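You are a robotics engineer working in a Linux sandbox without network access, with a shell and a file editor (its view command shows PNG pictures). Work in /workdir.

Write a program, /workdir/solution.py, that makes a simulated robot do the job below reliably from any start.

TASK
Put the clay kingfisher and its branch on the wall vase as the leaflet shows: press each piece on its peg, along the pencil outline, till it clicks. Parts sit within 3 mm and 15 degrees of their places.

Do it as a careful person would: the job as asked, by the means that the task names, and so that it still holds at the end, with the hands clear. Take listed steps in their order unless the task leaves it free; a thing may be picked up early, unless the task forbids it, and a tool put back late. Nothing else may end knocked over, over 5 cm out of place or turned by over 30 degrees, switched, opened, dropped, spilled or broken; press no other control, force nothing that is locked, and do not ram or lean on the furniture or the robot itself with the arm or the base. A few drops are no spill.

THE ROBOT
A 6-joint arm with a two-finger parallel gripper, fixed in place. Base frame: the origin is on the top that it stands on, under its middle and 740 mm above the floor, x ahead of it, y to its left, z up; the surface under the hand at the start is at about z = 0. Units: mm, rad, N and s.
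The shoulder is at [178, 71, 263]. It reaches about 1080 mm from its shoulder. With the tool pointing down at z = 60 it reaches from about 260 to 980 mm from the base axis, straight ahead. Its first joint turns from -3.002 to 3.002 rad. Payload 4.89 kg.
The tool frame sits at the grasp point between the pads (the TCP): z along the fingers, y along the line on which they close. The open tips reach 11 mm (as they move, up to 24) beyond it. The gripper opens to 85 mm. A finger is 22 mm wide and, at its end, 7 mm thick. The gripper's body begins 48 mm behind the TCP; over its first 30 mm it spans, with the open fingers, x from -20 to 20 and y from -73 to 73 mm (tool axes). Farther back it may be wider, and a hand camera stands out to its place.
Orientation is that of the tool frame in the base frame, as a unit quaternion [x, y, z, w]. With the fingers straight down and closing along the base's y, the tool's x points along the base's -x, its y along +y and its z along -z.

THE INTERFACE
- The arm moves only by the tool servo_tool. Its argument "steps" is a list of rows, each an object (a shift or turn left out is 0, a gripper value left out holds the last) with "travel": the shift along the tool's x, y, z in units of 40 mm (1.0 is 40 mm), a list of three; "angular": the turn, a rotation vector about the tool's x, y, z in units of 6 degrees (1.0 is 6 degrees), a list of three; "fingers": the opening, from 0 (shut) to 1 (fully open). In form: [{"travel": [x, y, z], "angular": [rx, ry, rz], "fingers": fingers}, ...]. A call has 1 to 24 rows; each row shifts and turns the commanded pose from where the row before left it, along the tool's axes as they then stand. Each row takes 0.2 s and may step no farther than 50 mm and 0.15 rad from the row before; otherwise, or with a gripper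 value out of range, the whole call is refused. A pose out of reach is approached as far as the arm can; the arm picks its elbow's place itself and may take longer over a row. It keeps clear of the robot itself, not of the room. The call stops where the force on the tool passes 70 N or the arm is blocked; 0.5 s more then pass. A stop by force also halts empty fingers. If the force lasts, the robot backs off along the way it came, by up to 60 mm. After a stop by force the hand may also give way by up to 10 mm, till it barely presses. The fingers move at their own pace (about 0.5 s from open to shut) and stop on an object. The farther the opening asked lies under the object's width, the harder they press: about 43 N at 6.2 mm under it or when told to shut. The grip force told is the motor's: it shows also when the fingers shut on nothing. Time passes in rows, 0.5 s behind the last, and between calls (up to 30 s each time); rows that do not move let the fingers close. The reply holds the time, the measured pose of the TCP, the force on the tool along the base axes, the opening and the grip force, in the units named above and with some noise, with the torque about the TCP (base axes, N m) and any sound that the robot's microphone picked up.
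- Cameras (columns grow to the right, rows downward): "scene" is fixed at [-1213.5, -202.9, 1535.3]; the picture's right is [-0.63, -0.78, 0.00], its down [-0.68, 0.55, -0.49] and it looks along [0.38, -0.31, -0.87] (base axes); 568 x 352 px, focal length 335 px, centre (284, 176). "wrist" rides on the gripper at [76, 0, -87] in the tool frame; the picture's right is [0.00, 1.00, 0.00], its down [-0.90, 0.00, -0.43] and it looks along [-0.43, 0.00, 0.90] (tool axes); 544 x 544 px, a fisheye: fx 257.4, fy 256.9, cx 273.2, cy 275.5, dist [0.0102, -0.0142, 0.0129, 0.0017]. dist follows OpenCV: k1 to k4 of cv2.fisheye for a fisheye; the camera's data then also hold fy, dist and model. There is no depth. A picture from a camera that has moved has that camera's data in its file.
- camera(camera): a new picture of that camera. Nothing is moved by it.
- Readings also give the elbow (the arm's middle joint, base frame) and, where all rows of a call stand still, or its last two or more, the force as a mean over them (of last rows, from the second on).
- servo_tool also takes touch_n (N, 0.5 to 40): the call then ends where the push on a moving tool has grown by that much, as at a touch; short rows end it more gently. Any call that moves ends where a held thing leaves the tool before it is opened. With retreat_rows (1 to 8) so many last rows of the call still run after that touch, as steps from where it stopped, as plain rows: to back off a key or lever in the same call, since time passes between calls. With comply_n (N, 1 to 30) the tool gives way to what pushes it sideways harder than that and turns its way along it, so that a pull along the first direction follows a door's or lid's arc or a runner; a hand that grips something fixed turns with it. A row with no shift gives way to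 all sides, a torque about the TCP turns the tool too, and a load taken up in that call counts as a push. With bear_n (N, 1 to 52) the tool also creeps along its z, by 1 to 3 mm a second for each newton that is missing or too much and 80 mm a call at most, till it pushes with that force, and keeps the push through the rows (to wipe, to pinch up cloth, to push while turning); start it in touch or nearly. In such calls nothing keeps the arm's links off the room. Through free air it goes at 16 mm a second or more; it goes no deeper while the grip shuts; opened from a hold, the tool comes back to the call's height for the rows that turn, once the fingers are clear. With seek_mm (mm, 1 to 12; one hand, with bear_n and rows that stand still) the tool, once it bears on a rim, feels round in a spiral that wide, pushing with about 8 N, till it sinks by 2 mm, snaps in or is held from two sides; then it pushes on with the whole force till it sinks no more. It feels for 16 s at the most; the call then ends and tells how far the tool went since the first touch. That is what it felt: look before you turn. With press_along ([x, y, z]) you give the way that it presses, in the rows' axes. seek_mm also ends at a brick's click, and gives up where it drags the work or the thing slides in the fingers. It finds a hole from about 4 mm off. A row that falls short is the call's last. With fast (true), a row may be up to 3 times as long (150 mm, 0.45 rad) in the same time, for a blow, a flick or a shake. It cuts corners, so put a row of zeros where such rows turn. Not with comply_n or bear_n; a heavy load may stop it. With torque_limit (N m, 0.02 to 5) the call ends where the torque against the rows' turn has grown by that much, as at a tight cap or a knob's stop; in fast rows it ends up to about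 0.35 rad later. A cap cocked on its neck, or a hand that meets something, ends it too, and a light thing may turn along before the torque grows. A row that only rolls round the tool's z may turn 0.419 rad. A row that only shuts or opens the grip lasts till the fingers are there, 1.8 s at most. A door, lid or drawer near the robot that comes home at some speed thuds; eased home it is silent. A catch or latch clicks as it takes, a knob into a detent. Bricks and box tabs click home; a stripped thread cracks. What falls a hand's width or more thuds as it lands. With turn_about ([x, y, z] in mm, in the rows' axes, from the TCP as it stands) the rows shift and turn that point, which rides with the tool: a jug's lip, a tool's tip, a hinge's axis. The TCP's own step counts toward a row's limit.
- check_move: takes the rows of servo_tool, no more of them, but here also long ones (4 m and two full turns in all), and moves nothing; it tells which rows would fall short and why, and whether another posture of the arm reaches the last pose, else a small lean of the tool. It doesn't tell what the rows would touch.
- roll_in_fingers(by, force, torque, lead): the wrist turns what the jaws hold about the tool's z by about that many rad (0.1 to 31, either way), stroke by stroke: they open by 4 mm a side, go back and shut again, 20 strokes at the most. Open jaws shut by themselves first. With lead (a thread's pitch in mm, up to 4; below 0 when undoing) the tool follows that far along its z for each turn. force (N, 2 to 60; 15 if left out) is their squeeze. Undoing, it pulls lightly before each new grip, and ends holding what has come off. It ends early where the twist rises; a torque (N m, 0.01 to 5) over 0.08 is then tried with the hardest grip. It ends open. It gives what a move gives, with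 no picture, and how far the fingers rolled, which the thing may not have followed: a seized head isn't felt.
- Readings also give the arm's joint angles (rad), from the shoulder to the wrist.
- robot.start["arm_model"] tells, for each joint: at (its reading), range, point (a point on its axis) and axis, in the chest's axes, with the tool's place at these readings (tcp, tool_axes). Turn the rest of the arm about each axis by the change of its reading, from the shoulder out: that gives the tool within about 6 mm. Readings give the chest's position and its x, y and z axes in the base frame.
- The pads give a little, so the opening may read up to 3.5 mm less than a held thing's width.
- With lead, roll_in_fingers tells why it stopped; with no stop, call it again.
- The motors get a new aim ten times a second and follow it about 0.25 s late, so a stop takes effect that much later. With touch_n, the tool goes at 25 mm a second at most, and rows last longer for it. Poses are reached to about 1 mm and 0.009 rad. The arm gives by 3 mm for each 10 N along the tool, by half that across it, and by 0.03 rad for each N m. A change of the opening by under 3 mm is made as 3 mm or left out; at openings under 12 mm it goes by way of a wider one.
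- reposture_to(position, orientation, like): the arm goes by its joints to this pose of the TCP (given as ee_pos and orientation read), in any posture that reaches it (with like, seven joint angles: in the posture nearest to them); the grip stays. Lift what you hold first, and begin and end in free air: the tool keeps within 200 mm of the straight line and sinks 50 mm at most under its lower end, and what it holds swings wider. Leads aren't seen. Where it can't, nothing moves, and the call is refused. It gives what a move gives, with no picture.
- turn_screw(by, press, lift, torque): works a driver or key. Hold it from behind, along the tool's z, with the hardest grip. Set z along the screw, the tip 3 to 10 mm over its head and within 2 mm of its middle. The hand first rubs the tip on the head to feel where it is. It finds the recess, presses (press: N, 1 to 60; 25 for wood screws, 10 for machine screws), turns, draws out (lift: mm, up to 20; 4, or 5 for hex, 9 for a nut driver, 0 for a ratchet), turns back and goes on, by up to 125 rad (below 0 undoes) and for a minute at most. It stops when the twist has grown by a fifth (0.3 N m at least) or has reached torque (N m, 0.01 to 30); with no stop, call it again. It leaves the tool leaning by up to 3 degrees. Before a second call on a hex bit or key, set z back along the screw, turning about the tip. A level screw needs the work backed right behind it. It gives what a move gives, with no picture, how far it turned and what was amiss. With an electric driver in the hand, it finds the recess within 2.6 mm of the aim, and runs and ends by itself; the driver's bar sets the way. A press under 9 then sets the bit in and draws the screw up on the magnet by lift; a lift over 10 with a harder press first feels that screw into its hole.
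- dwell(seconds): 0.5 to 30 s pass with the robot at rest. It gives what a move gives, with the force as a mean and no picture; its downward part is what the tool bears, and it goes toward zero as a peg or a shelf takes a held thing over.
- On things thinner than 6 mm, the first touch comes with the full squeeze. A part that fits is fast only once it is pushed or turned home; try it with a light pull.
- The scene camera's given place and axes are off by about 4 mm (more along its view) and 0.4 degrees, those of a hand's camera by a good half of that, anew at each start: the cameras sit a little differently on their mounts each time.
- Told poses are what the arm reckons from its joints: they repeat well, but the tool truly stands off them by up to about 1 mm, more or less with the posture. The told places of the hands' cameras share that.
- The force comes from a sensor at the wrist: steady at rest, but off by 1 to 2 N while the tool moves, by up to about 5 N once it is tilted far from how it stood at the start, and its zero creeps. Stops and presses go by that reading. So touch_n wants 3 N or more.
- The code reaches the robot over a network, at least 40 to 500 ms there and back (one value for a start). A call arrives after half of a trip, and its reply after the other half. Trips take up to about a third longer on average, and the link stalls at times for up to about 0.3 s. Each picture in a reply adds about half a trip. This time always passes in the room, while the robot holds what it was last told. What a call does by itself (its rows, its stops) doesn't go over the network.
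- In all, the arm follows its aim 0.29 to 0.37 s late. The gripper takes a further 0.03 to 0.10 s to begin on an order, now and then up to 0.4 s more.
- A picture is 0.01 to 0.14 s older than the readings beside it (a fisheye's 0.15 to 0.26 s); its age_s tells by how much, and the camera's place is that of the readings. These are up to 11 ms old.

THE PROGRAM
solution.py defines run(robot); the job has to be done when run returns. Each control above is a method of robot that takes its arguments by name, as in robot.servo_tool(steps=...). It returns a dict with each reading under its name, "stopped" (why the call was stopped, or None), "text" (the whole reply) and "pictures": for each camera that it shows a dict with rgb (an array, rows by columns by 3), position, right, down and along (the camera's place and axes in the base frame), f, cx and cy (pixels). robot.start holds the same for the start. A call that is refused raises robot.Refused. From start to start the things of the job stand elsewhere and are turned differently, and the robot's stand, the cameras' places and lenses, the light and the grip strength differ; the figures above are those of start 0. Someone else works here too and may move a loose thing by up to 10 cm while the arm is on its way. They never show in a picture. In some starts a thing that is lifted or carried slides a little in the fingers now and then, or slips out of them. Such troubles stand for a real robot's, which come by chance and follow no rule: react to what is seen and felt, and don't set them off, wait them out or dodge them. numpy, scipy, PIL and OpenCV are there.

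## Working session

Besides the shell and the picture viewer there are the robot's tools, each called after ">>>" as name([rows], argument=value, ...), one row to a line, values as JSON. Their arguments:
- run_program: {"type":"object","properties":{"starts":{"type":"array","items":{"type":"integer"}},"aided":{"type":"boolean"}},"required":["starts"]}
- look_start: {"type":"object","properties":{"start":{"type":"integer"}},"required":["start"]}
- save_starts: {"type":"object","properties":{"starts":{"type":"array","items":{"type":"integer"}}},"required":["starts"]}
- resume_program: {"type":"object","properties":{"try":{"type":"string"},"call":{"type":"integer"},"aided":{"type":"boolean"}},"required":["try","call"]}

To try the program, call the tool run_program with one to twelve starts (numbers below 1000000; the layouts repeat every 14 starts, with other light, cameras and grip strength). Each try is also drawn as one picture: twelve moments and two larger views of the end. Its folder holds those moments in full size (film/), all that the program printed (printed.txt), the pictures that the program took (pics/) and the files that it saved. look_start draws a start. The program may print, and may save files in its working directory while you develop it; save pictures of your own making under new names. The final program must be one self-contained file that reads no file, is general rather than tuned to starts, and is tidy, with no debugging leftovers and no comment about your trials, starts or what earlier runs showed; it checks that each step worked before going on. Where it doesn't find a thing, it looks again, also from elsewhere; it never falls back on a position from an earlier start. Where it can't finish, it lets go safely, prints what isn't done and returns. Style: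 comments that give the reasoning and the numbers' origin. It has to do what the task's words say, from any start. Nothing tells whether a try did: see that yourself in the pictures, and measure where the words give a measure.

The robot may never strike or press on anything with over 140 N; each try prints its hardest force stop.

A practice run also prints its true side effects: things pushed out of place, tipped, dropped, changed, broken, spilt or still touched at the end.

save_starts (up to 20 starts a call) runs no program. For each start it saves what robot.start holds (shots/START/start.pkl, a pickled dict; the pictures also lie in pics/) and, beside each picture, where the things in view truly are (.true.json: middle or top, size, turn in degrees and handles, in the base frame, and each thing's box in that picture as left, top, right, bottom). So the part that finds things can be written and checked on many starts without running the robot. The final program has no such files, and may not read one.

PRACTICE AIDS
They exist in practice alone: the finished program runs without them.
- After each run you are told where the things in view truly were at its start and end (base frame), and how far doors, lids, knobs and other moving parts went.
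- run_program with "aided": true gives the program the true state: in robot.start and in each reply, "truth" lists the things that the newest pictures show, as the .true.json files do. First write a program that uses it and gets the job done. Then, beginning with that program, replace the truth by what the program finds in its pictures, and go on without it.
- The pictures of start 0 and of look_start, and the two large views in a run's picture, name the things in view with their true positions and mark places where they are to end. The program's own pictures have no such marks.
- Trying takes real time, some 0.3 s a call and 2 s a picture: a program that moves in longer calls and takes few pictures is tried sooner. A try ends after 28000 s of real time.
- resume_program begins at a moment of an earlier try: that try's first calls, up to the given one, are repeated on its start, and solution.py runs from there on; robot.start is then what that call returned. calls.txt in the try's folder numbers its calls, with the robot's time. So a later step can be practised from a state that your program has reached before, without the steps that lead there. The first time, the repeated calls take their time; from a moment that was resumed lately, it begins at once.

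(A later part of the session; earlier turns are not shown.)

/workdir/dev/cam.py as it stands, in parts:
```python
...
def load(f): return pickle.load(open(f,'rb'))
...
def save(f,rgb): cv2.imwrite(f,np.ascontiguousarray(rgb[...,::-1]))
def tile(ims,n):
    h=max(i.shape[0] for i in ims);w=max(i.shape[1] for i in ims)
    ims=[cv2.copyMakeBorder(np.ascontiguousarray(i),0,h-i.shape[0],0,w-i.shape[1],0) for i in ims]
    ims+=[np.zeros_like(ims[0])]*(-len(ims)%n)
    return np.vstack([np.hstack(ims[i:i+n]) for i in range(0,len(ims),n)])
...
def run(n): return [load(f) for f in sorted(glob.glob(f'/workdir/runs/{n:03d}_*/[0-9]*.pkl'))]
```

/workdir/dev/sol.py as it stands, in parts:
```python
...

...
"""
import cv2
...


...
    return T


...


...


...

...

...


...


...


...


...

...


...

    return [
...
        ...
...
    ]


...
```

```bash
cd /workdir; mkdir -p src
cat > src/10_kit.py <<'E'
"""Press the clay kingfisher relief onto the pegs of the wall vase.

The hand camera finds the vase, is calibrated on the vase's pencil lines and maps
the bench. Then each piece, in the leaflet's order, is measured from several sides,
laid flat and face up if it isn't, carried over its peg and pressed till it snaps.
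Lengths are in mm, angles in rad unless named degrees, poses are 4 x 4 matrices.
"""
import cv2
import numpy as np
from scipy import ndimage
from scipy.optimize import least_squares
from scipy.spatial.transform import Rotation

UP = np.array([0.0, 0.0, 1.0])


class Trouble(Exception):
    """A step didn't work out; the message says which."""


# ---------------------------------------------------------------- geometry

def pose(position=(0, 0, 0), turn=(0, 0, 0)):
    """A pose from a position and a rotation vector or matrix."""
    T = np.eye(4)
    T[:3, :3] = turn if np.ndim(turn) == 2 else cv2.Rodrigues(np.array(turn, float))[0]
    T[:3, 3] = position
    return T


def inverse(T):
    return pose(-T[:3, :3].T @ T[:3, 3], T[:3, :3].T)


def apply(T, points):
    return np.asarray(points, float) @ T[:3, :3].T + T[:3, 3]


def shifted(T, by):
    return pose(by) @ T


def turn_of(T):
    return Rotation.from_matrix(T[:3, :3]).as_rotvec()


def yaw_of(T):
    return np.arctan2(T[1, 0], T[0, 0])


def tilt_of(T):
    return np.arccos(np.clip(T[2, 2], -1, 1))


def norm(v):
    return np.sqrt((np.asarray(v, float) ** 2).sum(-1))


def unit(v):
    return v / (norm(v)[..., None] + 1e-12)


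def heading(angle):
    """Level unit vectors at these angles from x."""
    return np.stack([np.cos(angle), np.sin(angle), 0 * angle], -1)


def around(count):
    return np.arange(count) * 2 * np.pi / count


def at_height(xy, z):
    xy = np.asarray(xy, float)
    return np.concatenate([xy, np.broadcast_to(z, xy.shape[:-1])[..., None]], -1)


def hull_of(points):
    """Indices of the convex hull of 2D points, anticlockwise when y is up."""
    return cv2.convexHull(points.astype(np.float32), returnPoints=False)[:, 0]


def along_outline(outline, spacing):
    """Evenly spaced points on an anticlockwise outline, and their outward normals."""
    closed = np.vstack([outline, outline[:1]])
    run_length = np.r_[0, np.cumsum(norm(np.diff(closed, axis=0)))]

    def point(s):
        return np.stack([np.interp(s % run_length[-1], run_length, c) for c in closed.T], -1)

    s = np.linspace(0, run_length[-1], int(run_length[-1] / spacing), endpoint=False)
    tangent = unit(point(s + 0.3) - point(s - 0.3))
    return point(s), np.c_[tangent[:, 1], -tangent[:, 0]]


# ---------------------------------------------------------------- the kit
# The vase's frame lies on the bench under its middle, with y toward its neck. The
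# outlines and pegs were measured on the vase's face in rectified close pictures
# (to about 0.2 mm); each piece has the shape of its pencil outline.

def cut_oval(centre, radii, degrees, low, high):
    """An oval, trimmed to the box from low to high."""
    rim = apply(pose(turn=np.radians(degrees) * UP), heading(around(60)) * [*radii, 0])
    rim = np.clip(rim[:, :2] + centre, low, high)
    return rim[hull_of(rim)]


def round_bar(*discs):
    """The hull of some discs, each given as x, y, radius."""
    rim = np.vstack([heading(around(24))[:, :2] * r + [x, y] for x, y, r in discs])
    return rim[hull_of(rim)]


def leaf_shape(blunt, sharp, half_width):
    """A pointed oval that is widest a little nearer to its blunt end."""
    t = np.linspace(0, 1, 21)[:, None]
    axis = np.subtract(sharp, blunt)
    side = unit(axis[::-1] * [-1, 1]) * half_width * np.abs(np.sin(np.pi * t ** 0.88)) ** 0.86
    return np.vstack([(blunt + t * axis - side)[:-1], (blunt + t * axis + side)[:0:-1]])


def blossom(centre):
    angle = around(40)
    return centre + heading(angle)[:, :2] * (10.6 + 1.8 * np.abs(np.cos(2.5 * angle)))[:, None]


FACE = 46.0  # height of the vase's flat face
PEG = 5.0  # height of a peg
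VASE_SIDE = np.array([(55, -144), (58, -138), (54, -130), (64, -120), (85, -100), (98, -80),
                      (105, -60), (108, -30), (105, 0), (99, 20), (89, 40), (72, 60), (50, 80),
                      (40, 90), (34, 100), (34, 115), (45, 130), (53, 140), (48, 144)], float)
VASE_OUTLINE = np.vstack([VASE_SIDE, VASE_SIDE[::-1] * [-1, 1]])


class Piece:
    """A clay piece. Its frame sits at the mouth of its hole, with the vase's axes when seated."""

    def __init__(self, name, colour, peg, outline, across, grip=(0, 0), height=12.0,
                 level=FACE, symmetry=1, aside=(0, 0), carrier=None):
        self.name, self.colour, self.height, self.symmetry = name, colour, height, symmetry
        self.seat = pose([*peg, level])  # in the vase's frame
        self.outline = outline - peg
        self.across = heading(np.radians(across))  # the jaws close along this line
        self.grip = np.array([*grip, 0.0])  # through this point
        self.aside = np.array([*aside, 0.0])  # the way away from a neighbour that it abuts
        self.carrier = carrier  # the piece that bears its peg, if the vase doesn't
        self.middle = np.r_[along_outline(self.outline, 1)[0].mean(0), height / 2]
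        rim = self.outline - self.middle[:2]
        self.radius = norm(rim).max()
        # An upright wall under a rounded shoulder.
        self.points = np.vstack([at_height(self.middle[:2] + rim * size, height * z)
                                 for z, size in ((0, 1), (0.7, 1), (0.9, 0.92), (1, 0.75))])
        self.pose = None  # where it was last seen
        self.seated = False


def make_pieces():
    """The pieces in the leaflet's order; each grip leaves the fingers room at its turn."""
    def flower(name, peg, across, grip=(0, 0)):
        return Piece(name, "pink", peg, blossom(peg), across, grip, symmetry=5)

    return [
        Piece("body", "orange", (-23.4, -17.1),
              cut_oval((-25.25, -16.75), (24.95, 46.75), -8.8, (-60, -58.5), (10, 18.2)),
              -8.8, grip=(-1.8, 0.3), height=16.5),
        Piece("head", "blue", (-20.6, 36.1),
              cut_oval((-18.6, 34.25), (24.9, 21.75), 1, (-50, 19.5), (3.5, 60)),
              0, grip=(0.6, -1.2), height=16.5, aside=(0, 1)),
        Piece("tail", "teal", (-34.8, -79.7),
              round_bar((-40.5, -63.6, 3.8), (-24.8, -63.6, 3.8), (-33.7, -102.1, 3.8),
                        (-42.0, -101.2, 3.8)), -6, aside=(0, -1)),
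        Piece("beak", "black", (17.4, 35.3),
              round_bar((4.9, 42.9, 0.2), (4.9, 27.9, 0.2), (64.5, 34.2, 1.8)),
              89, grip=(2.6, 0), aside=(1, 0)),
        Piece("eye", "black", (-11.0, 40.0), round_bar((-11.0, 40.0, 6.0)), 0,
              level=FACE + 16.5, symmetry=12, carrier="head"),
        Piece("wing", "blue", (-28.0, -19.0), leaf_shape((-21.7, 13.5), (-34.3, -51.5), 13.3),
              -11, level=FACE + 16.5, carrier="body"),
        Piece("twig", "brown", (13.8, -70.4),
              round_bar((-7.1, -72.4, 6.25), (36.9, -68.2, 5.4)), 95.5),
        Piece("branch", "brown", (33.6, -30.5),
              round_bar((4.8, -46.5, 6.65), (66.35, -12.25, 5.5)), 119),
        Piece("yellow leaf", "yellow", (58.6, -47.3),
              leaf_shape((43.1, -41.8), (74.15, -52.7), 8.45), 70.6, grip=(3.8, -1.3)),
        Piece("green leaf", "green", (27.5, 1.6),
              leaf_shape((14.5, -12.75), (40.5, 16.05), 9.0), 138),
        flower("left flower", (-63.85, -70.75), 108),
        flower("lower flower", (56.8, -84.0), 36),
        flower("upper flower", (60.3, 12.6), 36, grip=(2.1, -2.8)),
        Piece("fish", "white", (9.3, -106.2),
              leaf_shape((-14.9, -108.85), (33.5, -103.45), 9.4), 96.4),
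    ]


E
cat > src/20_arm.py <<'E'
# ---------------------------------------------------------------- the hand and the room

CAMERA = pose([76, 0, -87], [0, -0.445, 0])  # the hand camera's nominal place; it looks along z
OPEN = 85.0


def tip_reach(gap):
    """How far the fingertips stand beyond the TCP, as felt on the bench at these openings."""
    return np.interp(gap, [20, 30, 40, 55, 70, 85], [24.2, 23.5, 22.4, 20.0, 16.3, 11.2])


def box_points(low, high, spacing):
    """Points on the faces of a box."""
    axes = [np.linspace(a, b, int(np.ceil((b - a) / spacing)) + 1) for a, b in zip(low, high)]
    grid = np.stack(np.meshgrid(*axes), -1).reshape(-1, 3)
    return grid[(np.isclose(grid, low) | np.isclose(grid, high)).any(1)]


def hand_boxes(gap):
    """The hand as boxes in the tool frame, the four boxes of the fingers first.

    The sizes are from the data sheet, side views and touches of the leaning hand on the bench.
    """
    y, tip = gap / 2, tip_reach(gap)
    waist, hips = min(73, y + 42), max(64, y + 31)
    one_side = [box_points([-11, y, tip - 16], [11, y + 7.5, tip], 3),
                box_points([-11, y, tip - 36], [11, y + 13, tip - 16], 5),
                box_points([-15, y - 2, tip - 58], [15, y + 30, tip - 36], 12)]
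    return [box * [1, side, 1] for box in one_side for side in (1, -1)] + [
        box_points([-20, -waist, -70], [20, waist, tip - 58], 14),
        box_points([-20, -hips, -105], [20, hips, -70], 14),
        box_points([-52, -16, -130], [-30, 16, -85], 14),
        box_points([-38, -38, -190], [38, 38, -85], 16),
        apply(CAMERA, box_points([-16, -22, -35], [14, 22, 0], 12))]


def pointing_down(position, yaw, pitch=0.0):
    """A tool pose with the camera toward yaw; a positive pitch raises the camera."""
    x = heading(yaw)
    return pose(position, np.c_[x, np.cross(-UP, x), -UP]) @ pose(turn=[0, pitch, 0])


class Relief:
    """The heights of all that the hand must keep off, on a 1 mm grid over the arm's reach."""
    CORNER, SHAPE = np.array([-200, -1300]), (2600, 1600)
    WALL = 2000

    def __init__(self, heights=None):
        self.heights = np.zeros(self.SHAPE, np.float32) if heights is None else heights.copy()
        self.widened = {}

    def add(self, outline, height):
        """Raise the ground inside an outline; height is a number or a function of x, y."""
        cells = outline[:, :2] - self.CORNER
        low = np.clip(np.floor(cells.min(0)), 0, self.SHAPE[::-1]).astype(int)
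        high = np.clip(np.ceil(cells.max(0)) + 1, 0, self.SHAPE[::-1]).astype(int)
        patch = self.heights[low[1]:high[1], low[0]:high[0]]
        if patch.size:
            inside = filled(patch.shape, cells - low)
            if callable(height):
                height = height(np.argwhere(inside)[:, ::-1] + low + self.CORNER)
            patch[inside] = np.maximum(patch[inside], height)
            self.widened = {}

    def under(self, points, within=0):
        """The greatest height within so many mm of each point."""
        if within not in self.widened:
            self.widened[within] = cv2.dilate(self.heights, np.ones((2 * within + 1,) * 2))
        cells = np.rint(points[..., :2] - self.CORNER).astype(int)
        cells = np.clip(cells, 0, np.array(self.SHAPE[::-1]) - 1)
        return self.widened[within][cells[..., 1], cells[..., 0]]

    def clearance(self, points, within=0):
        return (points[:, 2] - self.under(points, within)).min()


def filled(shape, polygon):
    mask = np.zeros(shape, np.uint8)
    cv2.fillPoly(mask, [np.rint(polygon * 16).astype(np.int32)], 1, shift=4)
    return mask > 0


# ---------------------------------------------------------------- the arm
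# Link lengths as robot.start["arm_model"] gives them.

SHOULDER = np.array([60.0, 0.0, 263.0])  # on the first joint's axis
UPPER_ARM, FOREARM, WRIST_OFFSET, WRIST_LINK, TOOL_LENGTH = 425.0, 392.0, 134.0, 100.0, 242.0
STRETCH = UPPER_ARM + FOREARM - 6  # keeps the elbow off its stop
ROLL_LIMIT = 2.98  # the last joint ends at 3.05


def posture_of(T):
    """A tool pose as first joint, the forearm's end in the arm's plane, and three wrist angles."""
    x, _, z, tcp = T[:3].T
    wrist = tcp - TOOL_LENGTH * z - SHOULDER
    swing = np.arctan2(wrist[1], wrist[0]) - np.arcsin(min(1, WRIST_OFFSET / norm(wrist[:2])))
    out, side = heading(swing), heading(swing + np.pi / 2)
    link = unit(np.cross(z, side))
    end = wrist - WRIST_LINK * link
    return np.array([swing, end @ out, end[2], np.arctan2(link[2], link @ out),
                     np.arcsin(z @ side), np.arctan2(np.cross(x, link) @ z, -link @ x)])


def pose_of(posture):
    swing, reach, rise, pitch, lean, roll = posture
    out, side = heading(swing), heading(swing + np.pi / 2)
    link = np.cos(pitch) * out + np.sin(pitch) * UP
    z = np.cos(lean) * np.cross(side, link) + np.sin(lean) * side
    x = -np.cos(roll) * link - np.sin(roll) * np.cross(z, link)
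    wrist = SHOULDER + reach * out + rise * UP + WRIST_OFFSET * side + WRIST_LINK * link
    return pose(wrist + TOOL_LENGTH * z, np.c_[x, np.cross(z, x), z])


def in_reach(T):
    """Within the joints' ranges, and well away from the shoulder's and wrist's dead points."""
    _, reach, rise, pitch, lean, roll = posture_of(T)
    return (reach > 120 and np.hypot(reach, rise) < STRETCH and abs(pitch) < 1.4
            and abs(lean) < 1.15 and abs(roll) < ROLL_LIMIT)


def raised(T, by):
    """The pose so much higher, drawn in where the arm would be overstretched there."""
    posture = posture_of(T) + [0, 0, by, 0, 0, 0]
    posture[1] = min(posture[1], np.sqrt((STRETCH + 3) ** 2 - posture[2] ** 2))
    return pose_of(posture)


def link_points(T):
    """Points on the centre lines of the wrist and of the forearm."""
    swing, reach, rise = posture_of(T)[:3]
    out, side = heading(swing), heading(swing + np.pi / 2)
    span = np.hypot(reach, rise)
    slope = np.arctan2(rise, reach) + np.arccos(np.clip(
        (span ** 2 + UPPER_ARM ** 2 - FOREARM ** 2) / (2 * span * UPPER_ARM), -1, 1))
    elbow = SHOULDER + UPPER_ARM * (np.cos(slope) * out + np.sin(slope) * UP)
    end = SHOULDER + reach * out + rise * UP
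    knots = [elbow, end, end + WRIST_OFFSET * side, apply(T, [0, 0, -TOOL_LENGTH])]
    return np.vstack([np.linspace(a, b, 6) for a, b in zip(knots, knots[1:])])


class Hand:
    """The hand at one opening, for judging room."""

    def __init__(self, gap):
        boxes = hand_boxes(gap)
        self.fingers, self.rest = np.vstack(boxes[:4]), np.vstack(boxes[4:])

    def room(self, relief, T, beside=1):
        """How far the hand could sink. The body keeps 3 mm spare, and the links are 60 mm thick."""
        return min(relief.clearance(apply(T, self.fingers), beside),
                   relief.clearance(apply(T, self.rest), 9) - 3,
                   relief.clearance(link_points(T), 55) - 70)


class Arm:
    """Moves the tool by absolute poses and keeps the last readings."""

    def __init__(self, robot):
        self.robot = robot
        self.relief = Relief()
        self.load = np.zeros((0, 3))  # points of what is held, in the tool frame
        self.snapped = False  # whether a snap was heard since this was last cleared
        self.note(robot.start)

    def note(self, reply):
        self.reply = reply
        self.pose = pose(reply["ee_pos"], Rotation.from_quat(reply["orientation"]).as_matrix())
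        self.gap = reply["finger_gap"]
        heard = [line for line in reply["text"].splitlines() if line.startswith("heard")]
        self.snapped |= any("snap" in line or "click" in line for line in heard)

    def servo(self, rows, **options):
        """One call; tells whether it ran to its end."""
        self.note(self.robot.servo_tool(steps=rows, **options))
        return not self.reply["stopped"] and "out of reach" not in self.reply["text"]

    def rows_through(self, poses, step, turn=0.13):
        """Rows that lead in straight lines through these poses."""
        rows, here = [], self.pose
        for there in poses:
            shift, spin = there[:3, 3] - here[:3, 3], turn_of(inverse(here) @ there)
            count = int(max(1, np.ceil(norm(shift) / step), np.ceil(norm(spin) / turn)))
            for i in range(count):
                axes = (here @ pose(turn=spin * i / count))[:3, :3]
                rows.append({"travel": (shift @ axes / count / 40).tolist(),
                             "angular": (np.degrees(spin) / count / 6).tolist()})
            here = there
        return rows

    def move(self, *poses, step=45.0, **options):
        """Go through the poses; two still rows at the end let the arm and the picture settle."""
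        rows = self.rows_through(poses, step) + [{}, {}]
        size = int(np.ceil(len(rows) / np.ceil(len(rows) / 24)))
        return all(self.servo(rows[i:i + size], **options) for i in range(0, len(rows), size))

    def settle(self, T, within=0.6):
        """Each move ends some 0.4 mm off at random, so try a few times for a close one."""
        for _ in range(4):
            if norm(self.pose[:3, 3] - T[:3, 3]) < within or not self.move(T, step=5):
                break

    def set_gap(self, gap):
        self.servo([{"fingers": float(np.clip(gap / OPEN, 0, 1))}, {}])

    def way_to(self, goal, margin=18.0):
        """Poses that lead up, over all that stands in between, and down to the goal.

        Blending postures keeps every joint in its range. Close to its base the hand has
        no room to turn, so it first draws out to where the forearm ends 300 mm away.
        """
        knots = [posture_of(self.pose), posture_of(goal)]
        if abs(knots[1] - knots[0])[3:].max() > 0.5:
            knots[1:1] = [np.maximum(k, [-np.inf, 300] + [-np.inf] * 4) for k in knots]
        way = [self.pose]
        for a, b in zip(knots, knots[1:]):
            count = int(np.ceil(norm((b - a) * [max(a[1], b[1]) + 200, 1, 1, 350, 350, 320]) / 38))
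            way += [pose_of(a + (b - a) * (i + 1) / count) for i in range(count)]
        hand = Hand(self.gap)
        hand.fingers = np.vstack([hand.fingers, self.load])
        lift = np.array([max(0, margin - hand.room(self.relief, T, 20)) for T in way])
        if lift.max() > 400:
            return None
        # Rise early and sink late, with no dip in between.
        lift = ndimage.maximum_filter1d(lift, 3)
        lift = np.minimum(np.maximum.accumulate(lift), np.maximum.accumulate(lift[::-1])[::-1])
        return [raised(T, by) for T, by in zip(way, lift)] + [goal]

    def can_go(self, goal, *then):
        """Whether there is a way on which the arm also keeps clear of the robot itself."""
        way = self.way_to(goal)
        if way is None:
            return False
        way = [way[i] for i in np.unique(np.linspace(0, len(way) - 2, 16).astype(int))]
        rows = self.rows_through(way + [goal, *then], step=np.inf, turn=np.inf)
        return "fall short" not in self.robot.check_move(steps=rows)["text"]

    def travel(self, goal, margin=18.0):
        way = self.way_to(goal, margin)
        if way is None:
            raise Trouble("there is no free way for the arm")
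        if not self.move(*way):
            raise Trouble(f"the arm didn't arrive ({self.reply['stopped'] or 'out of reach'})")


E
cat > src/30_camera.py <<'E'
# ---------------------------------------------------------------- the hand camera

class Picture:
    """A fisheye picture. mount is the camera's true pose in the frame that it is said to have."""

    def __init__(self, data, tool, gap, mount):
        self.rgb = data["rgb"].astype(np.float32)
        self.told = pose(data["position"], np.c_[data["right"], data["down"], data["along"]])
        self.pose = self.told @ mount
        self.focal = np.array([data["f"], data["fy"]])
        self.centre = np.array([data["cx"], data["cy"]]) - 0.5  # from pixel edges to indices
        self.distortion = np.r_[np.asarray(data["dist"])[::-1], 1]
        self.tool, self.gap = tool, gap

    def project(self, points):
        local = (np.asarray(points, float) - self.pose[:3, 3]) @ self.pose[:3, :3]
        off_axis = norm(local[..., :2]) + 1e-9
        angle = np.arctan2(off_axis, local[..., 2])
        bent = angle * np.polyval(self.distortion, np.minimum(angle, 1.4) ** 2)
        return self.centre + self.focal * local[..., :2] * (bent / off_axis)[..., None]

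    def rays(self, pixels):
        flat = (pixels - self.centre) / self.focal
        angle = bent = norm(flat)
        for _ in range(5):
            angle = bent / np.polyval(self.distortion, angle ** 2)
        return at_height(unit(flat) * np.sin(angle)[..., None], np.cos(angle)) @ self.pose[:3, :3].T

    def on_level(self, pixels, z):
        """Where these pixels' rays meet the level z."""
        rays, eye = self.rays(pixels), self.pose[:3, 3]
        return eye + rays * ((z - eye[2]) / rays[..., 2])[..., None]

    def covered_by(self, points):
        """The pixels that a convex thing covers."""
        pixels = self.project(points)
        return filled(self.rgb.shape[:2], pixels[hull_of(pixels)])

    def unhidden(self, spare):
        """The pixels inside the lens's circle and at least so many pixels off the hand."""
        hidden = np.any([self.covered_by(apply(self.tool, box)) for box in hand_boxes(self.gap)], 0)
        rows, columns = np.indices(hidden.shape)
        in_circle = np.hypot(columns - self.centre[0], rows - self.centre[1]) < 1.1 * self.focal[0]
        return in_circle & ~grown(hidden, spare)

    def at(self, points, image=None):
        """The picture, or an image made from it, read off at an array of points in the room."""
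        return read_off(self.rgb if image is None else image, self.project(points))


def read_off(image, pixels):
    return cv2.remap(image.astype(np.float32, copy=False), pixels.astype(np.float32), None,
                     cv2.INTER_LINEAR)


def grown(mask, by):
    """A mask widened by so many pixels, or narrowed if that is below zero."""
    disc = cv2.getStructuringElement(cv2.MORPH_ELLIPSE, (2 * abs(by) + 1,) * 2)
    return (cv2.dilate if by > 0 else cv2.erode)(mask.astype(np.uint8), disc) > 0


def level_grid(frame, half_x, half_y, spacing, z=0.0):
    """Points of a frame's level z; columns run along its x and rows along its y."""
    x, y = (np.arange(-int(h / spacing), int(h / spacing) + 1) * spacing for h in (half_x, half_y))
    return apply(frame, at_height(np.stack(np.meshgrid(x, y), -1), z))


def tints(rgb):
    """Log red over green and log green over blue, which shade changes little."""
    log = np.log(rgb + 6)
    return log[..., 0] - log[..., 1], log[..., 1] - log[..., 2]


def ramp(value, zero, one):
    return np.clip((value - zero) / (one - zero), 0, 1)


def camera_at(target, distance, yaw, pitch=0.0):
    """The tool pose from which the camera's axis meets the target at this distance."""
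    T = pointing_down(target, yaw, pitch)
    return T @ pose(-apply(CAMERA, distance * UP))


# ---------------------------------------------------------------- finding the vase

def spot_vase(picture):
    """The vase's rough pose, as the orange shape with bare bench round it, and the match, up to 1."""
    spacing, half = 4.0, 45
    grid = level_grid(pose([600, 0, 0]), 700, 1000, spacing, FACE / 2)
    red, green = tints(picture.at(grid))
    seen = picture.at(grid, picture.unhidden(14))
    warm = ramp(red + green, 0.15, 0.35) * ramp(red, -0.02, 0.04)
    orange = ramp(red, 0.1, 0.35) * ramp(green, 0.3, 0.7)
    within = (seen * (warm + orange - 1)).astype(np.float32)
    without = (seen * (1 - 2 * warm)).astype(np.float32)
    best = (-np.inf, None)
    for yaw in around(120):
        outline = apply(pose(turn=yaw * UP), at_height(VASE_OUTLINE, 0))[:, :2]
        inside = filled((2 * half + 1,) * 2, outline / spacing + half)
        ring = grown(inside, 5) & ~inside
        match = sum(share * cv2.filter2D(image, -1, mask.astype(np.float32) / mask.sum())
                    for share, image, mask in ((0.65, within, inside), (0.35, without, ring)))
        if match.max() > best[0]:
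            where = grid.reshape(-1, 3)[match.argmax()] * [1, 1, 0]
            best = (match.max(), pose(where, yaw * UP))
    return best[1], best[0]


def pencil_lines(pieces):
    """Points and normals of the outlines still in sight, but for those that run side by side."""
    lines = [(p, *along_outline(p.outline + p.seat[:2, 3], 1.5)) for p in pieces if not p.carrier]
    points, normals = [], []
    for piece, own, outward in lines:
        others = np.vstack([line for other, line, _ in lines if other is not piece])
        alone = (norm(own[:, None] - others).min(1) > 3) & (not piece.seated)
        points.append(own[alone])
        normals.append(outward[alone])
    return at_height(np.vstack(points), FACE), at_height(np.vstack(normals), 0)


def darkness(picture):
    """How much darker each pixel is than those round it, on bare terracotta only."""
    shade = np.log(picture.rgb[..., 0] + picture.rgb[..., 1] + 12)
    bare = grown((sum(tints(picture.rgb)) > 0.45) & picture.unhidden(4), -2)
    dip = cv2.morphologyEx(cv2.GaussianBlur(shade, (0, 0), 0.6), cv2.MORPH_BLACKHAT, np.ones((5, 5)))
    dip = np.minimum(dip, 0.08)  # about a pencil line's contrast; pegs count no more than that
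    return (dip - cv2.GaussianBlur(dip, (0, 0), 3)) * bare, bare


def match_lines(picture, vase, points, reach, turns):
    """The vase's pose within this reach and these turns that best lays its lines on dark pixels."""
    spacing, half = 0.5, 120
    dark = picture.at(level_grid(vase, half + reach, half + reach, spacing, FACE), darkness(picture)[0])
    best = (-np.inf, None)
    for yaw in turns:
        drawing = np.zeros((int(2 * half / spacing) + 1,) * 2, np.float32)
        cells = np.rint((apply(pose(turn=yaw * UP), points) + half) / spacing).astype(int)
        drawing[cells[:, 1], cells[:, 0]] = 1 / len(points)
        _, value, _, cell = cv2.minMaxLoc(cv2.matchTemplate(dark, drawing, cv2.TM_CCORR))
        if value > best[0]:
            best = (value, vase @ pose([*(np.array(cell) * spacing - reach), 0], yaw * UP))
    return best[1]


def measure_lines(picture, vase, points, normals, reach):
    """Which points have a thin dark line within reach across them, and at which pixels."""
    across = np.arange(-reach - 1, reach + 1.01, 0.1)
    tangents = np.cross(UP, normals)
    strips = [apply(vase, (points + a * tangents)[:, None] + across[:, None] * normals[:, None])
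              for a in (-0.6, 0, 0.6)]
    shade = np.log(np.mean([picture.at(strip)[..., :2].sum(-1) for strip in strips], 0) + 12)
    shade = ndimage.gaussian_filter1d(shade, 2.5, axis=1)
    dip = (shade[:, :-20] + shade[:, 20:]) / 2 - shade[:, 10:-10]
    index, each = dip.argmax(1), np.arange(len(points))
    depth = np.minimum(shade[each, index], shade[each, index + 20]) - shade[each, index + 10]
    found = ((depth > 0.012) & (index > 0) & (index < dip.shape[1] - 1)
             & (picture.at(strips[1], darkness(picture)[1]).min(1) > 0.5))
    return found, picture.project(strips[1][each, index + 10])[found]


def line_errors(picture, vase, points, normals, pixels):
    seen = apply(inverse(vase), picture.on_level(pixels, vase[2, 3] + FACE))
    return ((seen - points) * normals).sum(1)


def track_vase(picture, vase, pieces, reach, turns):
    """The vase's pose from its pencil lines in one picture, and how many points agree with it."""
    points, normals = pencil_lines(pieces)
    if not len(points):
        return vase, 0
    vase = match_lines(picture, vase, points, reach, turns)
    found, pixels = measure_lines(picture, vase, points, normals, 1.2)

    def moved(x):
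        return vase @ pose([x[0], x[1], 0], x[2] / 100 * UP)

    def errors(x):
        return np.r_[line_errors(picture, moved(x), points[found], normals[found], pixels), 0.1 * x]

    fit = least_squares(errors, np.zeros(3), loss="cauchy", f_scale=0.2)
    return moved(fit.x), int((abs(fit.fun[:-3]) < 0.3).sum())


def calibrate(pictures, vase, pieces):
    """The camera's mount and the vase's pose that explain the lines from all sides.

    The mount is off by some mm, more than a peg forgives; as the hand turns, its error
    turns along while the vase stays, so the two can be told apart.
    """
    points, normals = pencil_lines(pieces)
    sightings = []
    for picture in pictures:
        apparent, _ = track_vase(picture, vase, pieces, 14, np.radians([-1, 0, 1]))
        sightings.append(measure_lines(picture, apparent, points, normals, 2.5))

    def unpack(x):
        return pose(x[:3], x[3:6] / 500), vase @ pose(x[6:9], x[9] / 100 * UP)

    def errors(x):
        mount, placed = unpack(x)
        for picture in pictures:
            picture.pose = picture.told @ mount
        return np.concatenate([line_errors(picture, placed, points[found], normals[found], pixels)
                               for picture, (found, pixels) in zip(pictures, sightings)] + [0.05 * x])

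    x = np.zeros(10)
    for reach in (1.5, 0.8, 0.8):
        x = least_squares(errors, x, loss="soft_l1", f_scale=0.15, max_nfev=30).x
        spread = np.median(abs(errors(x)))
        sightings = [measure_lines(p, unpack(x)[1], points, normals, reach) for p in pictures]
    return *unpack(x), spread


E
cat > dev/build.sh <<'E'
cd /workdir; cat src/*.py > dev/sol.py; cat src/*.py $@ > solution.py
E
sh dev/build.sh; cd dev; cat > t1.py <<'E'
from sol import *
import cam,json,glob,time
T=pointing_down([500,-200,100],2.5,.4)@pose(turn=[.2,0,0]);print(abs(pose_of(posture_of(T))-T).max(),posture_of(pose([466.9,-417.3,323.1],[0,np.pi,0])))
pieces=make_pieces();ims=[]
for f in sorted(glob.glob('../shots/*/start.pkl')):
    d=cam.load(f);v=[t for c in('scene','wrist') for t in json.load(open(f[:-9]+f'pics/000_{c}.true.json'))['things'] if 'vase' in t['name']]
    if not v: print(f,'no vase');continue
    v=v[0];p=Picture(d['pictures']['wrist'],pose(d['ee_pos'],Rotation.from_quat(d['orientation']).as_matrix()),85,np.eye(4))
    t=time.time();V,s=spot_vase(p);print(f.split('/')[2],(V[:2,3]-v['centre'][:2]),round((np.degrees(yaw_of(V))-v['yaw'])),round(s,2),end=' | ')
    ims.append((p.rgb*.7+70*~p.unhidden(4)[...,None]).astype(np.uint8))
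cam.save('/tmp/a.png',cam.tile(ims[:3],3))
for r,sl,c in((4,slice(0,9,2),[483,-310,-48]),(2,slice(1,7),[625,-166,-43])):
    P=[Picture(d,pose(d['ee'],d['R']),85,np.eye(4)) for d in cam.run(r)[sl]]
    V=pose([c[0]+3,c[1]-2,0],np.radians(c[2]+.7)*UP);t=time.time()
    print([track_vase(p,V,pieces,14,np.radians([-1,0,1]))[1] for p in P],len(pencil_lines(pieces)[0]),track_vase(P[0],V@pose(turn=UP),pieces,14,np.radians([-1,0,1]))[1])
    m,V,s=calibrate(P,V,pieces);print(m[:3,3],turn_of(m),V[:3,3],np.degrees(yaw_of(V)),s,time.time()-t)
E
export OMP_NUM_THREADS=1; python3 t1.py
```

```text
7.645439836778678e-11 [-1.02999814e+00  4.67230905e+02  3.02100000e+02  6.30473203e-17
  1.04988729e-16 -1.02999814e+00]
0 [-701. -575.] 45 0.0 | 1 [-796. -756.] 42 0.0 | 10 [-674. -681.] 43 0.0 | 11 [ -725. -1074.] 0 0.0 | 12 [-598. -548.] 45 0.0 | 13 [-739. -813.] 47 0.0 | 14 [-701. -575.] 45 0.0 | 1404 [-583. -690.] 48 0.0 | 18 [-583. -690.] 48 0.0 | 2 [ -672. -1126.] -1 0.0 | 28 [-701. -575.] 45 0.0 | 3 [-725. -834.] 43 0.0 | 4 [-583. -690.] 48 0.0 | 5 [-813. -736.] 45 0.0 | 6 [-733. -829.] 43 0.0 | 7 [-665. -611.] 45 0.0 | 8 [-703. -575.] 45 0.0 | 9 [-701. -717.] 45 0.0 | [0, 0, 0, 0, 0] 844 0
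[0. 0. 0.] [0. 0. 0.] [ 486. -312.    0.] -47.3 0.0 1.3798267841339111
[0, 0, 0, 0, 0, 0] 844 0
[0. 0. 0.] [0. 0. 0.] [ 628. -168.    0.] -42.3 0.0 1.5222439765930176
```

View /tmp/a.png

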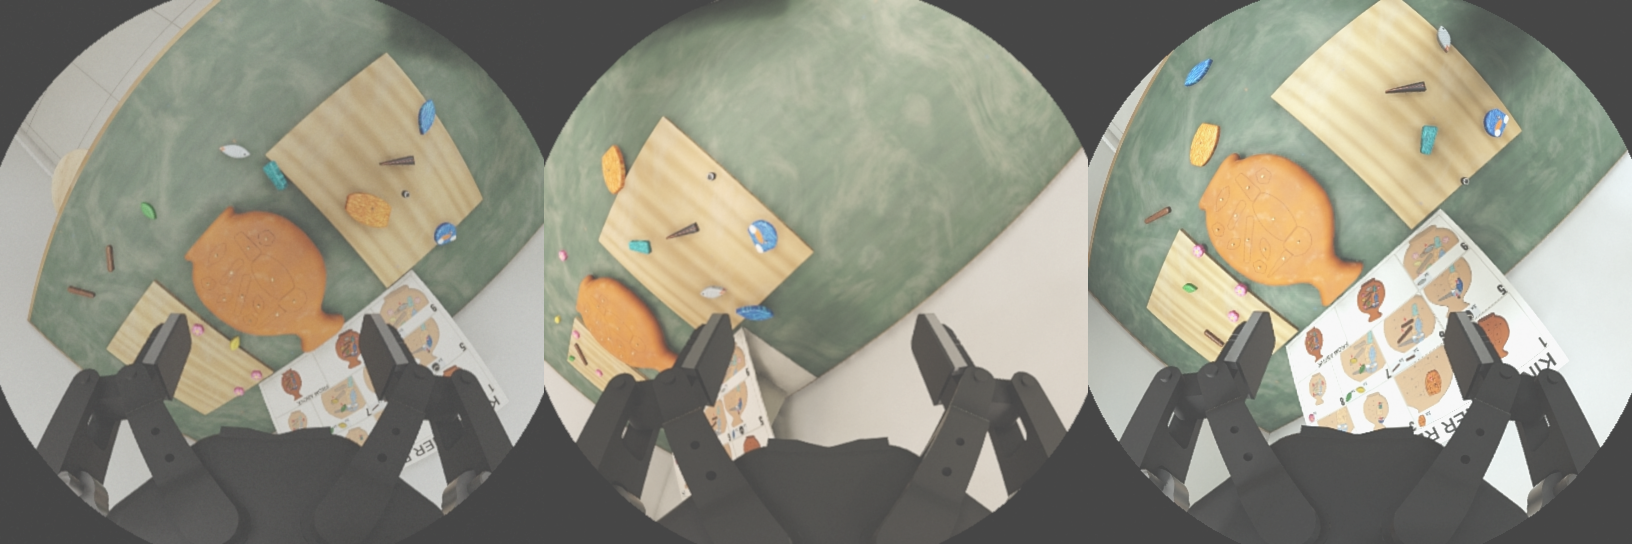

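```bash
cd /workdir; python3 - <<'E'
s=open('src/30_camera.py').read()
s=s.replace("""        hidden = np.any([self.covered_by(apply(self.tool, box)) for box in hand_boxes(self.gap)], 0)
""","""        ahead = [box for box in hand_boxes(self.gap) if box[:, 2].max() > -75]  # of the lens
        hidden = np.any([self.covered_by(apply(self.tool, box)) for box in ahead], 0)
""")
open('src/30_camera.py','w').write(s)
E
sh dev/build.sh; cd dev; export OMP_NUM_THREADS=1; python3 t1.py
```

```text
7.645439836778678e-11 [-1.02999814e+00  4.67230905e+02  3.02100000e+02  6.30473203e-17
  1.04988729e-16 -1.02999814e+00]
0 [-1.  1.] 0 0.79 | 1 [-48. -44.] 201 0.53 | 10 [-2. -1.] 1 0.8 | 11 [-9.  6.] -3 0.72 | 12 [-2.  0.] 0 0.71 | 13 [1. 3.] -1 0.77 | 14 [-5.  1.] 0 0.4 | 1404 [9. 2.] 0 0.74 | 18 [ 5. -2.] 0 0.85 | 2 [ 0. -2.] -1 0.62 | 28 [-9.  5.] 0 0.7 | 3 [7. 2.] 1 0.55 | 4 [-75. -70.] 177 0.15 | 5 [-29. -12.] 45 0.52 | 6 [-45. -53.] -131 0.12 | 7 [-1. 17.] 0 0.64 | 8 [ 1. 17.] 0 0.23 | 9 [-33.  -5.] 27 0.2 | [646, 493, 691, 494, 483] 844 30
[-0.52279616 -0.89985348 -1.72141816] [ 0.0005848   0.00335145 -0.00391404] [ 4.82916491e+02 -3.09990398e+02  2.33776379e-01] -47.60018232144566 0.09404827211691263 1.6067945957183838
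[505, 507, 582, 678, 770, 776] 844 29
[-9.07468279  3.1545253   1.63422689] [-0.00065192  0.000164   -0.00021622] [ 6.32213620e+02 -1.71028212e+02 -4.85077148e-01] -43.127756962570366 0.10972294380841593 1.8661620616912842
```

View /tmp/a.png

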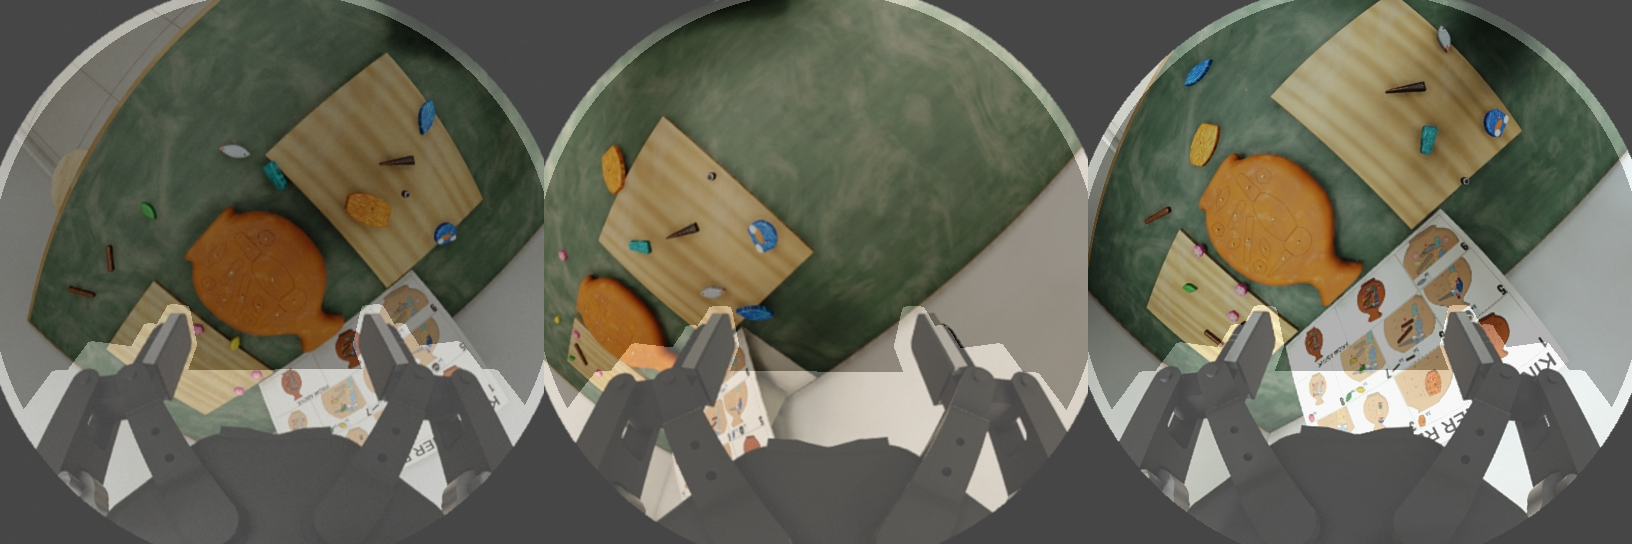

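```bash
cd /workdir; cat > src/70_look.py <<'E'
# ---------------------------------------------------------------- looking

class Eyes:
    """Takes the hand camera to where it has to look."""

    def __init__(self, arm):
        self.arm = arm
        self.mount = np.eye(4)

    def picture(self):
        data = self.arm.robot.camera(camera="wrist")["pictures"]["wrist"]
        return Picture(data, self.arm.pose, self.arm.gap, self.mount)

    def viewpoints(self, target, distance, earlier):
        """Tool poses that show the target clear of the fingers, the best first.

        A first view should be from straight above; further ones from well apart, for depth.
        """
        here, rated = posture_of(self.arm.pose), []
        taken = [unit(picture.pose[:3, 3] - target) for picture in earlier]
        hands = [(pointing_down((0, 0, 0), yaw, pitch) @ pose(-CAMERA[:3, 3]), pitch)
                 for yaw in around(12) for pitch in (-0.25, 0, 0.25, 0.5, 0.8)]
        sights = [(UP, 0)] + [(np.sin(lean) * heading(side) + np.cos(lean) * UP, lean)
                              for lean in (0.25, 0.5, 0.7) for side in around(12)]
        for sight, lean in sights:
            line = target + np.arange(25, distance, 5.0)[:, None] * sight
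            if self.arm.relief.clearance(line, 9) < 0:
                continue
            apart = min([norm(sight - other) for other in taken], default=1)
            cost = 6 * abs(lean - (0.5 if taken else 0)) + 12 * max(0, 0.5 - apart)
            for hand, pitch in hands:
                up, aside, ahead = -sight @ (hand @ CAMERA)[:3, :3]
                T = shifted(hand, target + distance * sight)
                if 0 < up < 0.7 * ahead and abs(aside) < 0.55 * ahead and in_reach(T):
                    effort = abs(posture_of(T) - here)[3:] @ [0.5, 0.5, 0.3]
                    rated.append((cost + effort + 0.5 * abs(pitch), T))
        return [T for _, T in sorted(rated, key=lambda pair: pair[0])]

    def look_at(self, target, distance, earlier=()):
        """A picture of the target, or None if the arm can't get a view of it."""
        if self.arm.gap < OPEN - 3:
            self.arm.set_gap(OPEN)
        hand = Hand(OPEN)
        free = (T for T in self.viewpoints(target, distance, earlier)
                if hand.room(self.arm.relief, T, 20) > 15)
        for _, T in zip(range(25), free):
            if self.arm.can_go(T):
                self.arm.travel(T, margin=30)
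                return self.picture()
        return None

    def find_vase(self, pieces):
        """The vase's rough pose, confirmed by its pencil lines.

        Nothing is known of the bench yet, so the hand stays higher than the leaflet's 265 mm.
        """
        arm, high = self.arm, 330.0
        for attempt in range(8):
            arm.travel(pointing_down([*arm.pose[:2, 3], high],
                                     posture_of(arm.pose)[0] + np.pi + (0, 1.6, -1.6)[attempt % 3]))
            vase, match = spot_vase(self.picture())
            if match < 0.1:
                continue
            over = pointing_down([*vase[:2, 3], high], np.arctan2(vase[1, 3], vase[0, 3]) + np.pi)
            over = shifted(over, -70 * over[:3, 0])  # the camera over it, not the fingers
            if not in_reach(over):
                continue
            arm.travel(over)
            vase, match = spot_vase(self.picture())
            if match < 0.3 or norm(vase[:2, 3] - over[:2, 3]) > 220:
                continue
            close = camera_at(apply(vase, [0, -10, FACE]), 160, yaw_of(vase) - np.pi / 2, 0.4)
            arm.travel(shifted(close, (high - close[2, 3]) * UP))
            arm.travel(close)
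            vase, agreeing = track_vase(self.picture(), vase, pieces, 20, np.radians(range(-6, 7)))
            if agreeing > 150:  # a wrong pose gets some 30 of the 840 points, the right one 500
                return vase
            arm.travel(shifted(close, (high - close[2, 3]) * UP))
        raise Trouble("the vase wasn't found")

    def calibrate_on(self, vase, pieces):
        """Learn the camera's mount from views all round; returns the vase's exact pose."""
        pictures = []
        for degrees, pitch in ((-90, 0.9), (20, 0.3), (-40, 0), (-90, -0.3), (-140, 0.5), (-200, 0.1)):
            T = camera_at(apply(vase, [0, -25, FACE]), 165, yaw_of(vase) + np.radians(degrees), pitch)
            if in_reach(T) and self.arm.can_go(T):
                self.arm.travel(T)
                pictures.append(self.picture())
        if len(pictures) < 3:
            raise Trouble("the vase can't be seen from enough sides")
        self.mount, vase, spread = calibrate(pictures, vase, pieces)
        if spread > 0.3:  # a good fit leaves 0.1 mm
            raise Trouble("the camera couldn't be calibrated on the vase")
        return vase


E
cat > dev/hook.py <<'E'
import pickle, time, traceback
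_N=[0];_TAG=['x'];_TRUTH={}
def _picture(self):
    rep=self.arm.robot.camera(camera="wrist");d=dict(rep["pictures"]["wrist"])
    d.update(tool=self.arm.pose,gap=self.arm.gap,mount=self.mount,truth=rep.get('truth'),tag=_TAG[0],t=self.arm.reply['time_s'])
    pickle.dump(d,open(f'{_N[0]:03d}_{_TAG[0].replace(" ","-")}.pkl','wb'))
    p=Picture(d,self.arm.pose,self.arm.gap,self.mount);p.n=_N[0];p.truth=rep.get('truth');_N[0]+=1
    return p
Eyes.picture=_picture
_cg=Arm.can_go
def _can(self,goal,*then):
    r=_cg(self,goal,*then)
    if not r: print('  no-go',goal[:3,3].round(),posture_of(goal).round(2))
    return r
Arm.can_go=_can
E
cat > dev/e7.py <<'E'
def run(robot):
    arm=Arm(robot);eyes=Eyes(arm);pieces=make_pieces()
    arm.relief.add(np.array([[-200,-218],[152,-218],[152,137],[-200,137.]]),95)
    _TAG[0]='find';vase=eyes.find_vase(pieces)
    arm.relief.add(apply(vase,at_height(VASE_OUTLINE,0)),51)
    _TAG[0]='calib';vase=eyes.calibrate_on(vase,pieces)
    pickle.dump((vase,eyes.mount),open('vase.pk','wb'))
    log=[f'{vase[:3,3].round(1)} {np.degrees(yaw_of(vase)):.1f} {eyes.mount[:3,3].round(1)}']
    arm.relief.add(apply(vase,[[-245,150,0],[245,150,0],[245,400,0],[-245,400,0]]),lambda xy:np.minimum(270,(apply(inverse(vase),at_height(xy,0))[:,1]-150)*1.73))
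    arm.relief.add(apply(vase,[[-460,-350,0],[460,-350,0],[460,200,0],[-460,200,0]]),25)
    T={}
    _TAG[0]='survey'
    for x,y in((0,-220),(-290,-220),(-290,50),(0,30),(290,50),(290,-220)):
        p=eyes.look_at(apply(vase,[x,y,0]),300)
        if p is None: log.append('no survey');continue
        for t in p.truth: T[t['name'],tuple(t['centre'])]=t
    L=sorted([t for t in T.values() if 'clay' in t['name']],key=lambda t:-apply(inverse(vase),t['centre'])[0])
    for i,t in enumerate(L):
        _TAG[0]=f'p{i:02d} '+t['name']+' %d %d'%tuple(t['centre'][:2]);P=[]
        for k in range(4):
            try: p=eyes.look_at(np.array(t['centre']),155,P)
            except Trouble as e: log.append(str(e));p=None
            if p is None: log.append('no view '+t['name']);break
            P.append(p)
    print(log)
Arm.can_go=_cg
E
sh dev/build.sh dev/hook.py dev/e7.py
```

```text
(no output)
```

>>> run_program(starts=[14,18], aided=true)

```text
start 14: the program ran to its end; ended at 53 s after 27 calls; force stops 0; side effects: none; picture: runs/009_start14/film.png
truly, at the start (base frame, mm): terracotta wall vase middle [601.0, -425.0, 26.0], turned -45.0 degrees; clay kingfisher body middle [462.0, -267.0, 20.0], turned -8.0 degrees; clay kingfisher tail middle [415.0, -414.0, 12.0], turned 129.0 degrees; clay kingfisher head middle [492.0, -105.0, 20.0], turned 112.0 degrees; clay kingfisher beak middle [380.0, -223.0, 18.0], turned -75.0 degrees; clay kingfisher wing middle [294.0, -171.0, 18.0], turned 89.0 degrees; clay kingfisher eye middle [431.0, -202.0, 18.0], turned 9.0 degrees; long clay branch middle [627.0, -853.0, 6.0], turned 51.0 degrees; short clay twig middle [549.0, -739.0, 6.0], turned 165.0 degrees; green clay leaf middle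 [462.0, -632.0, 6.0], turned -11.0 degrees; yellow clay leaf middle [732.0, -497.0, 14.0], turned 176.0 degrees; clay fish middle [374.0, -478.0, 6.0], turned -111.0 degrees; pink clay flower middle [884.0, -500.0, 18.0], turned 57.0 degrees; pink clay flower middle [823.0, -456.0, 18.0], turned -144.0 degrees; bird ware board middle [400.0, -223.0, 6.0], turned -45.0 degrees; kingfisher leaflet middle [788.0, -237.0, 133.0], turned -45.0 degrees
truly, at the end (base frame, mm): terracotta wall vase middle [601.0, -425.0, 26.0], turned -45.0 degrees; clay kingfisher body middle [462.0, -267.0, 20.0], turned -8.0 degrees; clay kingfisher tail middle [415.0, -414.0, 12.0], turned 129.0 degrees; green clay leaf middle [462.0, -632.0, 6.0], turned -11.0 degrees; clay fish middle [374.0, -478.0, 6.0], turned -111.0 degrees; pink clay flower middle [698.0, -567.0, 18.0], turned 65.0 degrees; pink clay flower middle [823.0, -456.0, 18.0], turned -144.0 degrees; kingfisher leaflet middle [788.0, -237.0, 133.0], turned -45.0 degrees; foliage ware board middle [803.0, -626.0, 6.0], turned -45.0 degrees; bird ware board middle [400.0, -223.0, 6.0], turned -45.0 degrees
['[ 600.4 -423.7   -0. ] -45.4 [-0.3  0.1  0.8]', 'no survey', 'no survey', 'no survey', 'no survey', 'no survey', 'no survey']

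start 18: the program ran to its end; ended at 56 s after 28 calls; force stops 0; side effects: none; picture: runs/009_start18/film.png
truly, at the start (base frame, mm): terracotta wall vase middle [483.0, -310.0, 26.0], turned -48.0 degrees; clay kingfisher body middle [227.0, -309.0, 15.0], turned 34.0 degrees; clay kingfisher tail middle [183.0, -160.0, 18.0], turned 98.0 degrees; clay kingfisher head middle [344.0, 21.0, 20.0], turned -97.0 degrees; clay kingfisher beak middle [274.0, -116.0, 18.0], turned -75.0 degrees; clay kingfisher wing middle [182.0, -69.0, 18.0], turned -55.0 degrees; clay kingfisher eye middle [303.0, -273.0, 18.0], turned -173.0 degrees; long clay branch middle [710.0, -489.0, 18.0], turned -122.0 degrees; short clay twig middle [639.0, -706.0, 13.0], turned 176.0 degrees; green clay leaf middle [495.0, -495.0, 6.0], turned -85.0 degrees; yellow clay leaf middle [766.0, -445.0, 18.0], turned 165.0 degrees; clay fish middle [450.0, -131.0, 18.0], turned -137.0 degrees; pink clay flower middle [773.0, -550.0, 18.0], turned 50.0 degrees; pink clay flower middle [725.0, -558.0, 18.0], turned -58.0 degrees; pink clay flower middle [436.0, -723.0, 6.0], turned 5.0 degrees; kingfisher leaflet middle [682.0, -131.0, 133.0], turned -45.0 degrees
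truly, at the end (base frame, mm): terracotta wall vase middle [483.0, -310.0, 26.0], turned -48.0 degrees; clay kingfisher body middle [227.0, -309.0, 15.0], turned 34.0 degrees; clay kingfisher tail middle [183.0, -160.0, 18.0], turned 98.0 degrees; clay kingfisher head middle [344.0, 21.0, 20.0], turned -97.0 degrees; clay kingfisher beak middle [274.0, -116.0, 18.0], turned -75.0 degrees; clay kingfisher wing middle [182.0, -69.0, 18.0], turned -55.0 degrees; clay kingfisher eye middle [303.0, -273.0, 18.0], turned -173.0 degrees; long clay branch middle [710.0, -489.0, 18.0], turned -122.0 degrees; short clay twig middle [639.0, -706.0, 13.0], turned 176.0 degrees; green clay leaf middle [495.0, -495.0, 6.0], turned -85.0 degrees; yellow clay leaf middle [766.0, -445.0, 18.0], turned 165.0 degrees; clay fish middle [450.0, -131.0, 18.0], turned -137.0 degrees; pink clay flower middle [773.0, -550.0, 18.0], turned 50.0 degrees; pink clay flower middle [725.0, -558.0, 18.0], turned -58.0 degrees; pink clay flower middle [436.0, -723.0, 6.0], turned 5.0 degrees; kingfisher leaflet middle [682.0, -131.0, 133.0], turned -45.0 degrees
['[ 482.3 -311.7   -1.3] -48.1 [-1.5 -1.2 -3.4]', 'no survey', 'no survey', 'no survey', 'no survey', 'no survey', 'no survey']
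```

```bash
cd /workdir; sed -i 's/\[x,y,0\]),300/[x,y,12]),290/; s/\[-460,200,0\]\]),25)/[-460,200,0]]),20)/' dev/e7.py; sh dev/build.sh dev/hook.py dev/e7.py
```

```text
(no output)
```

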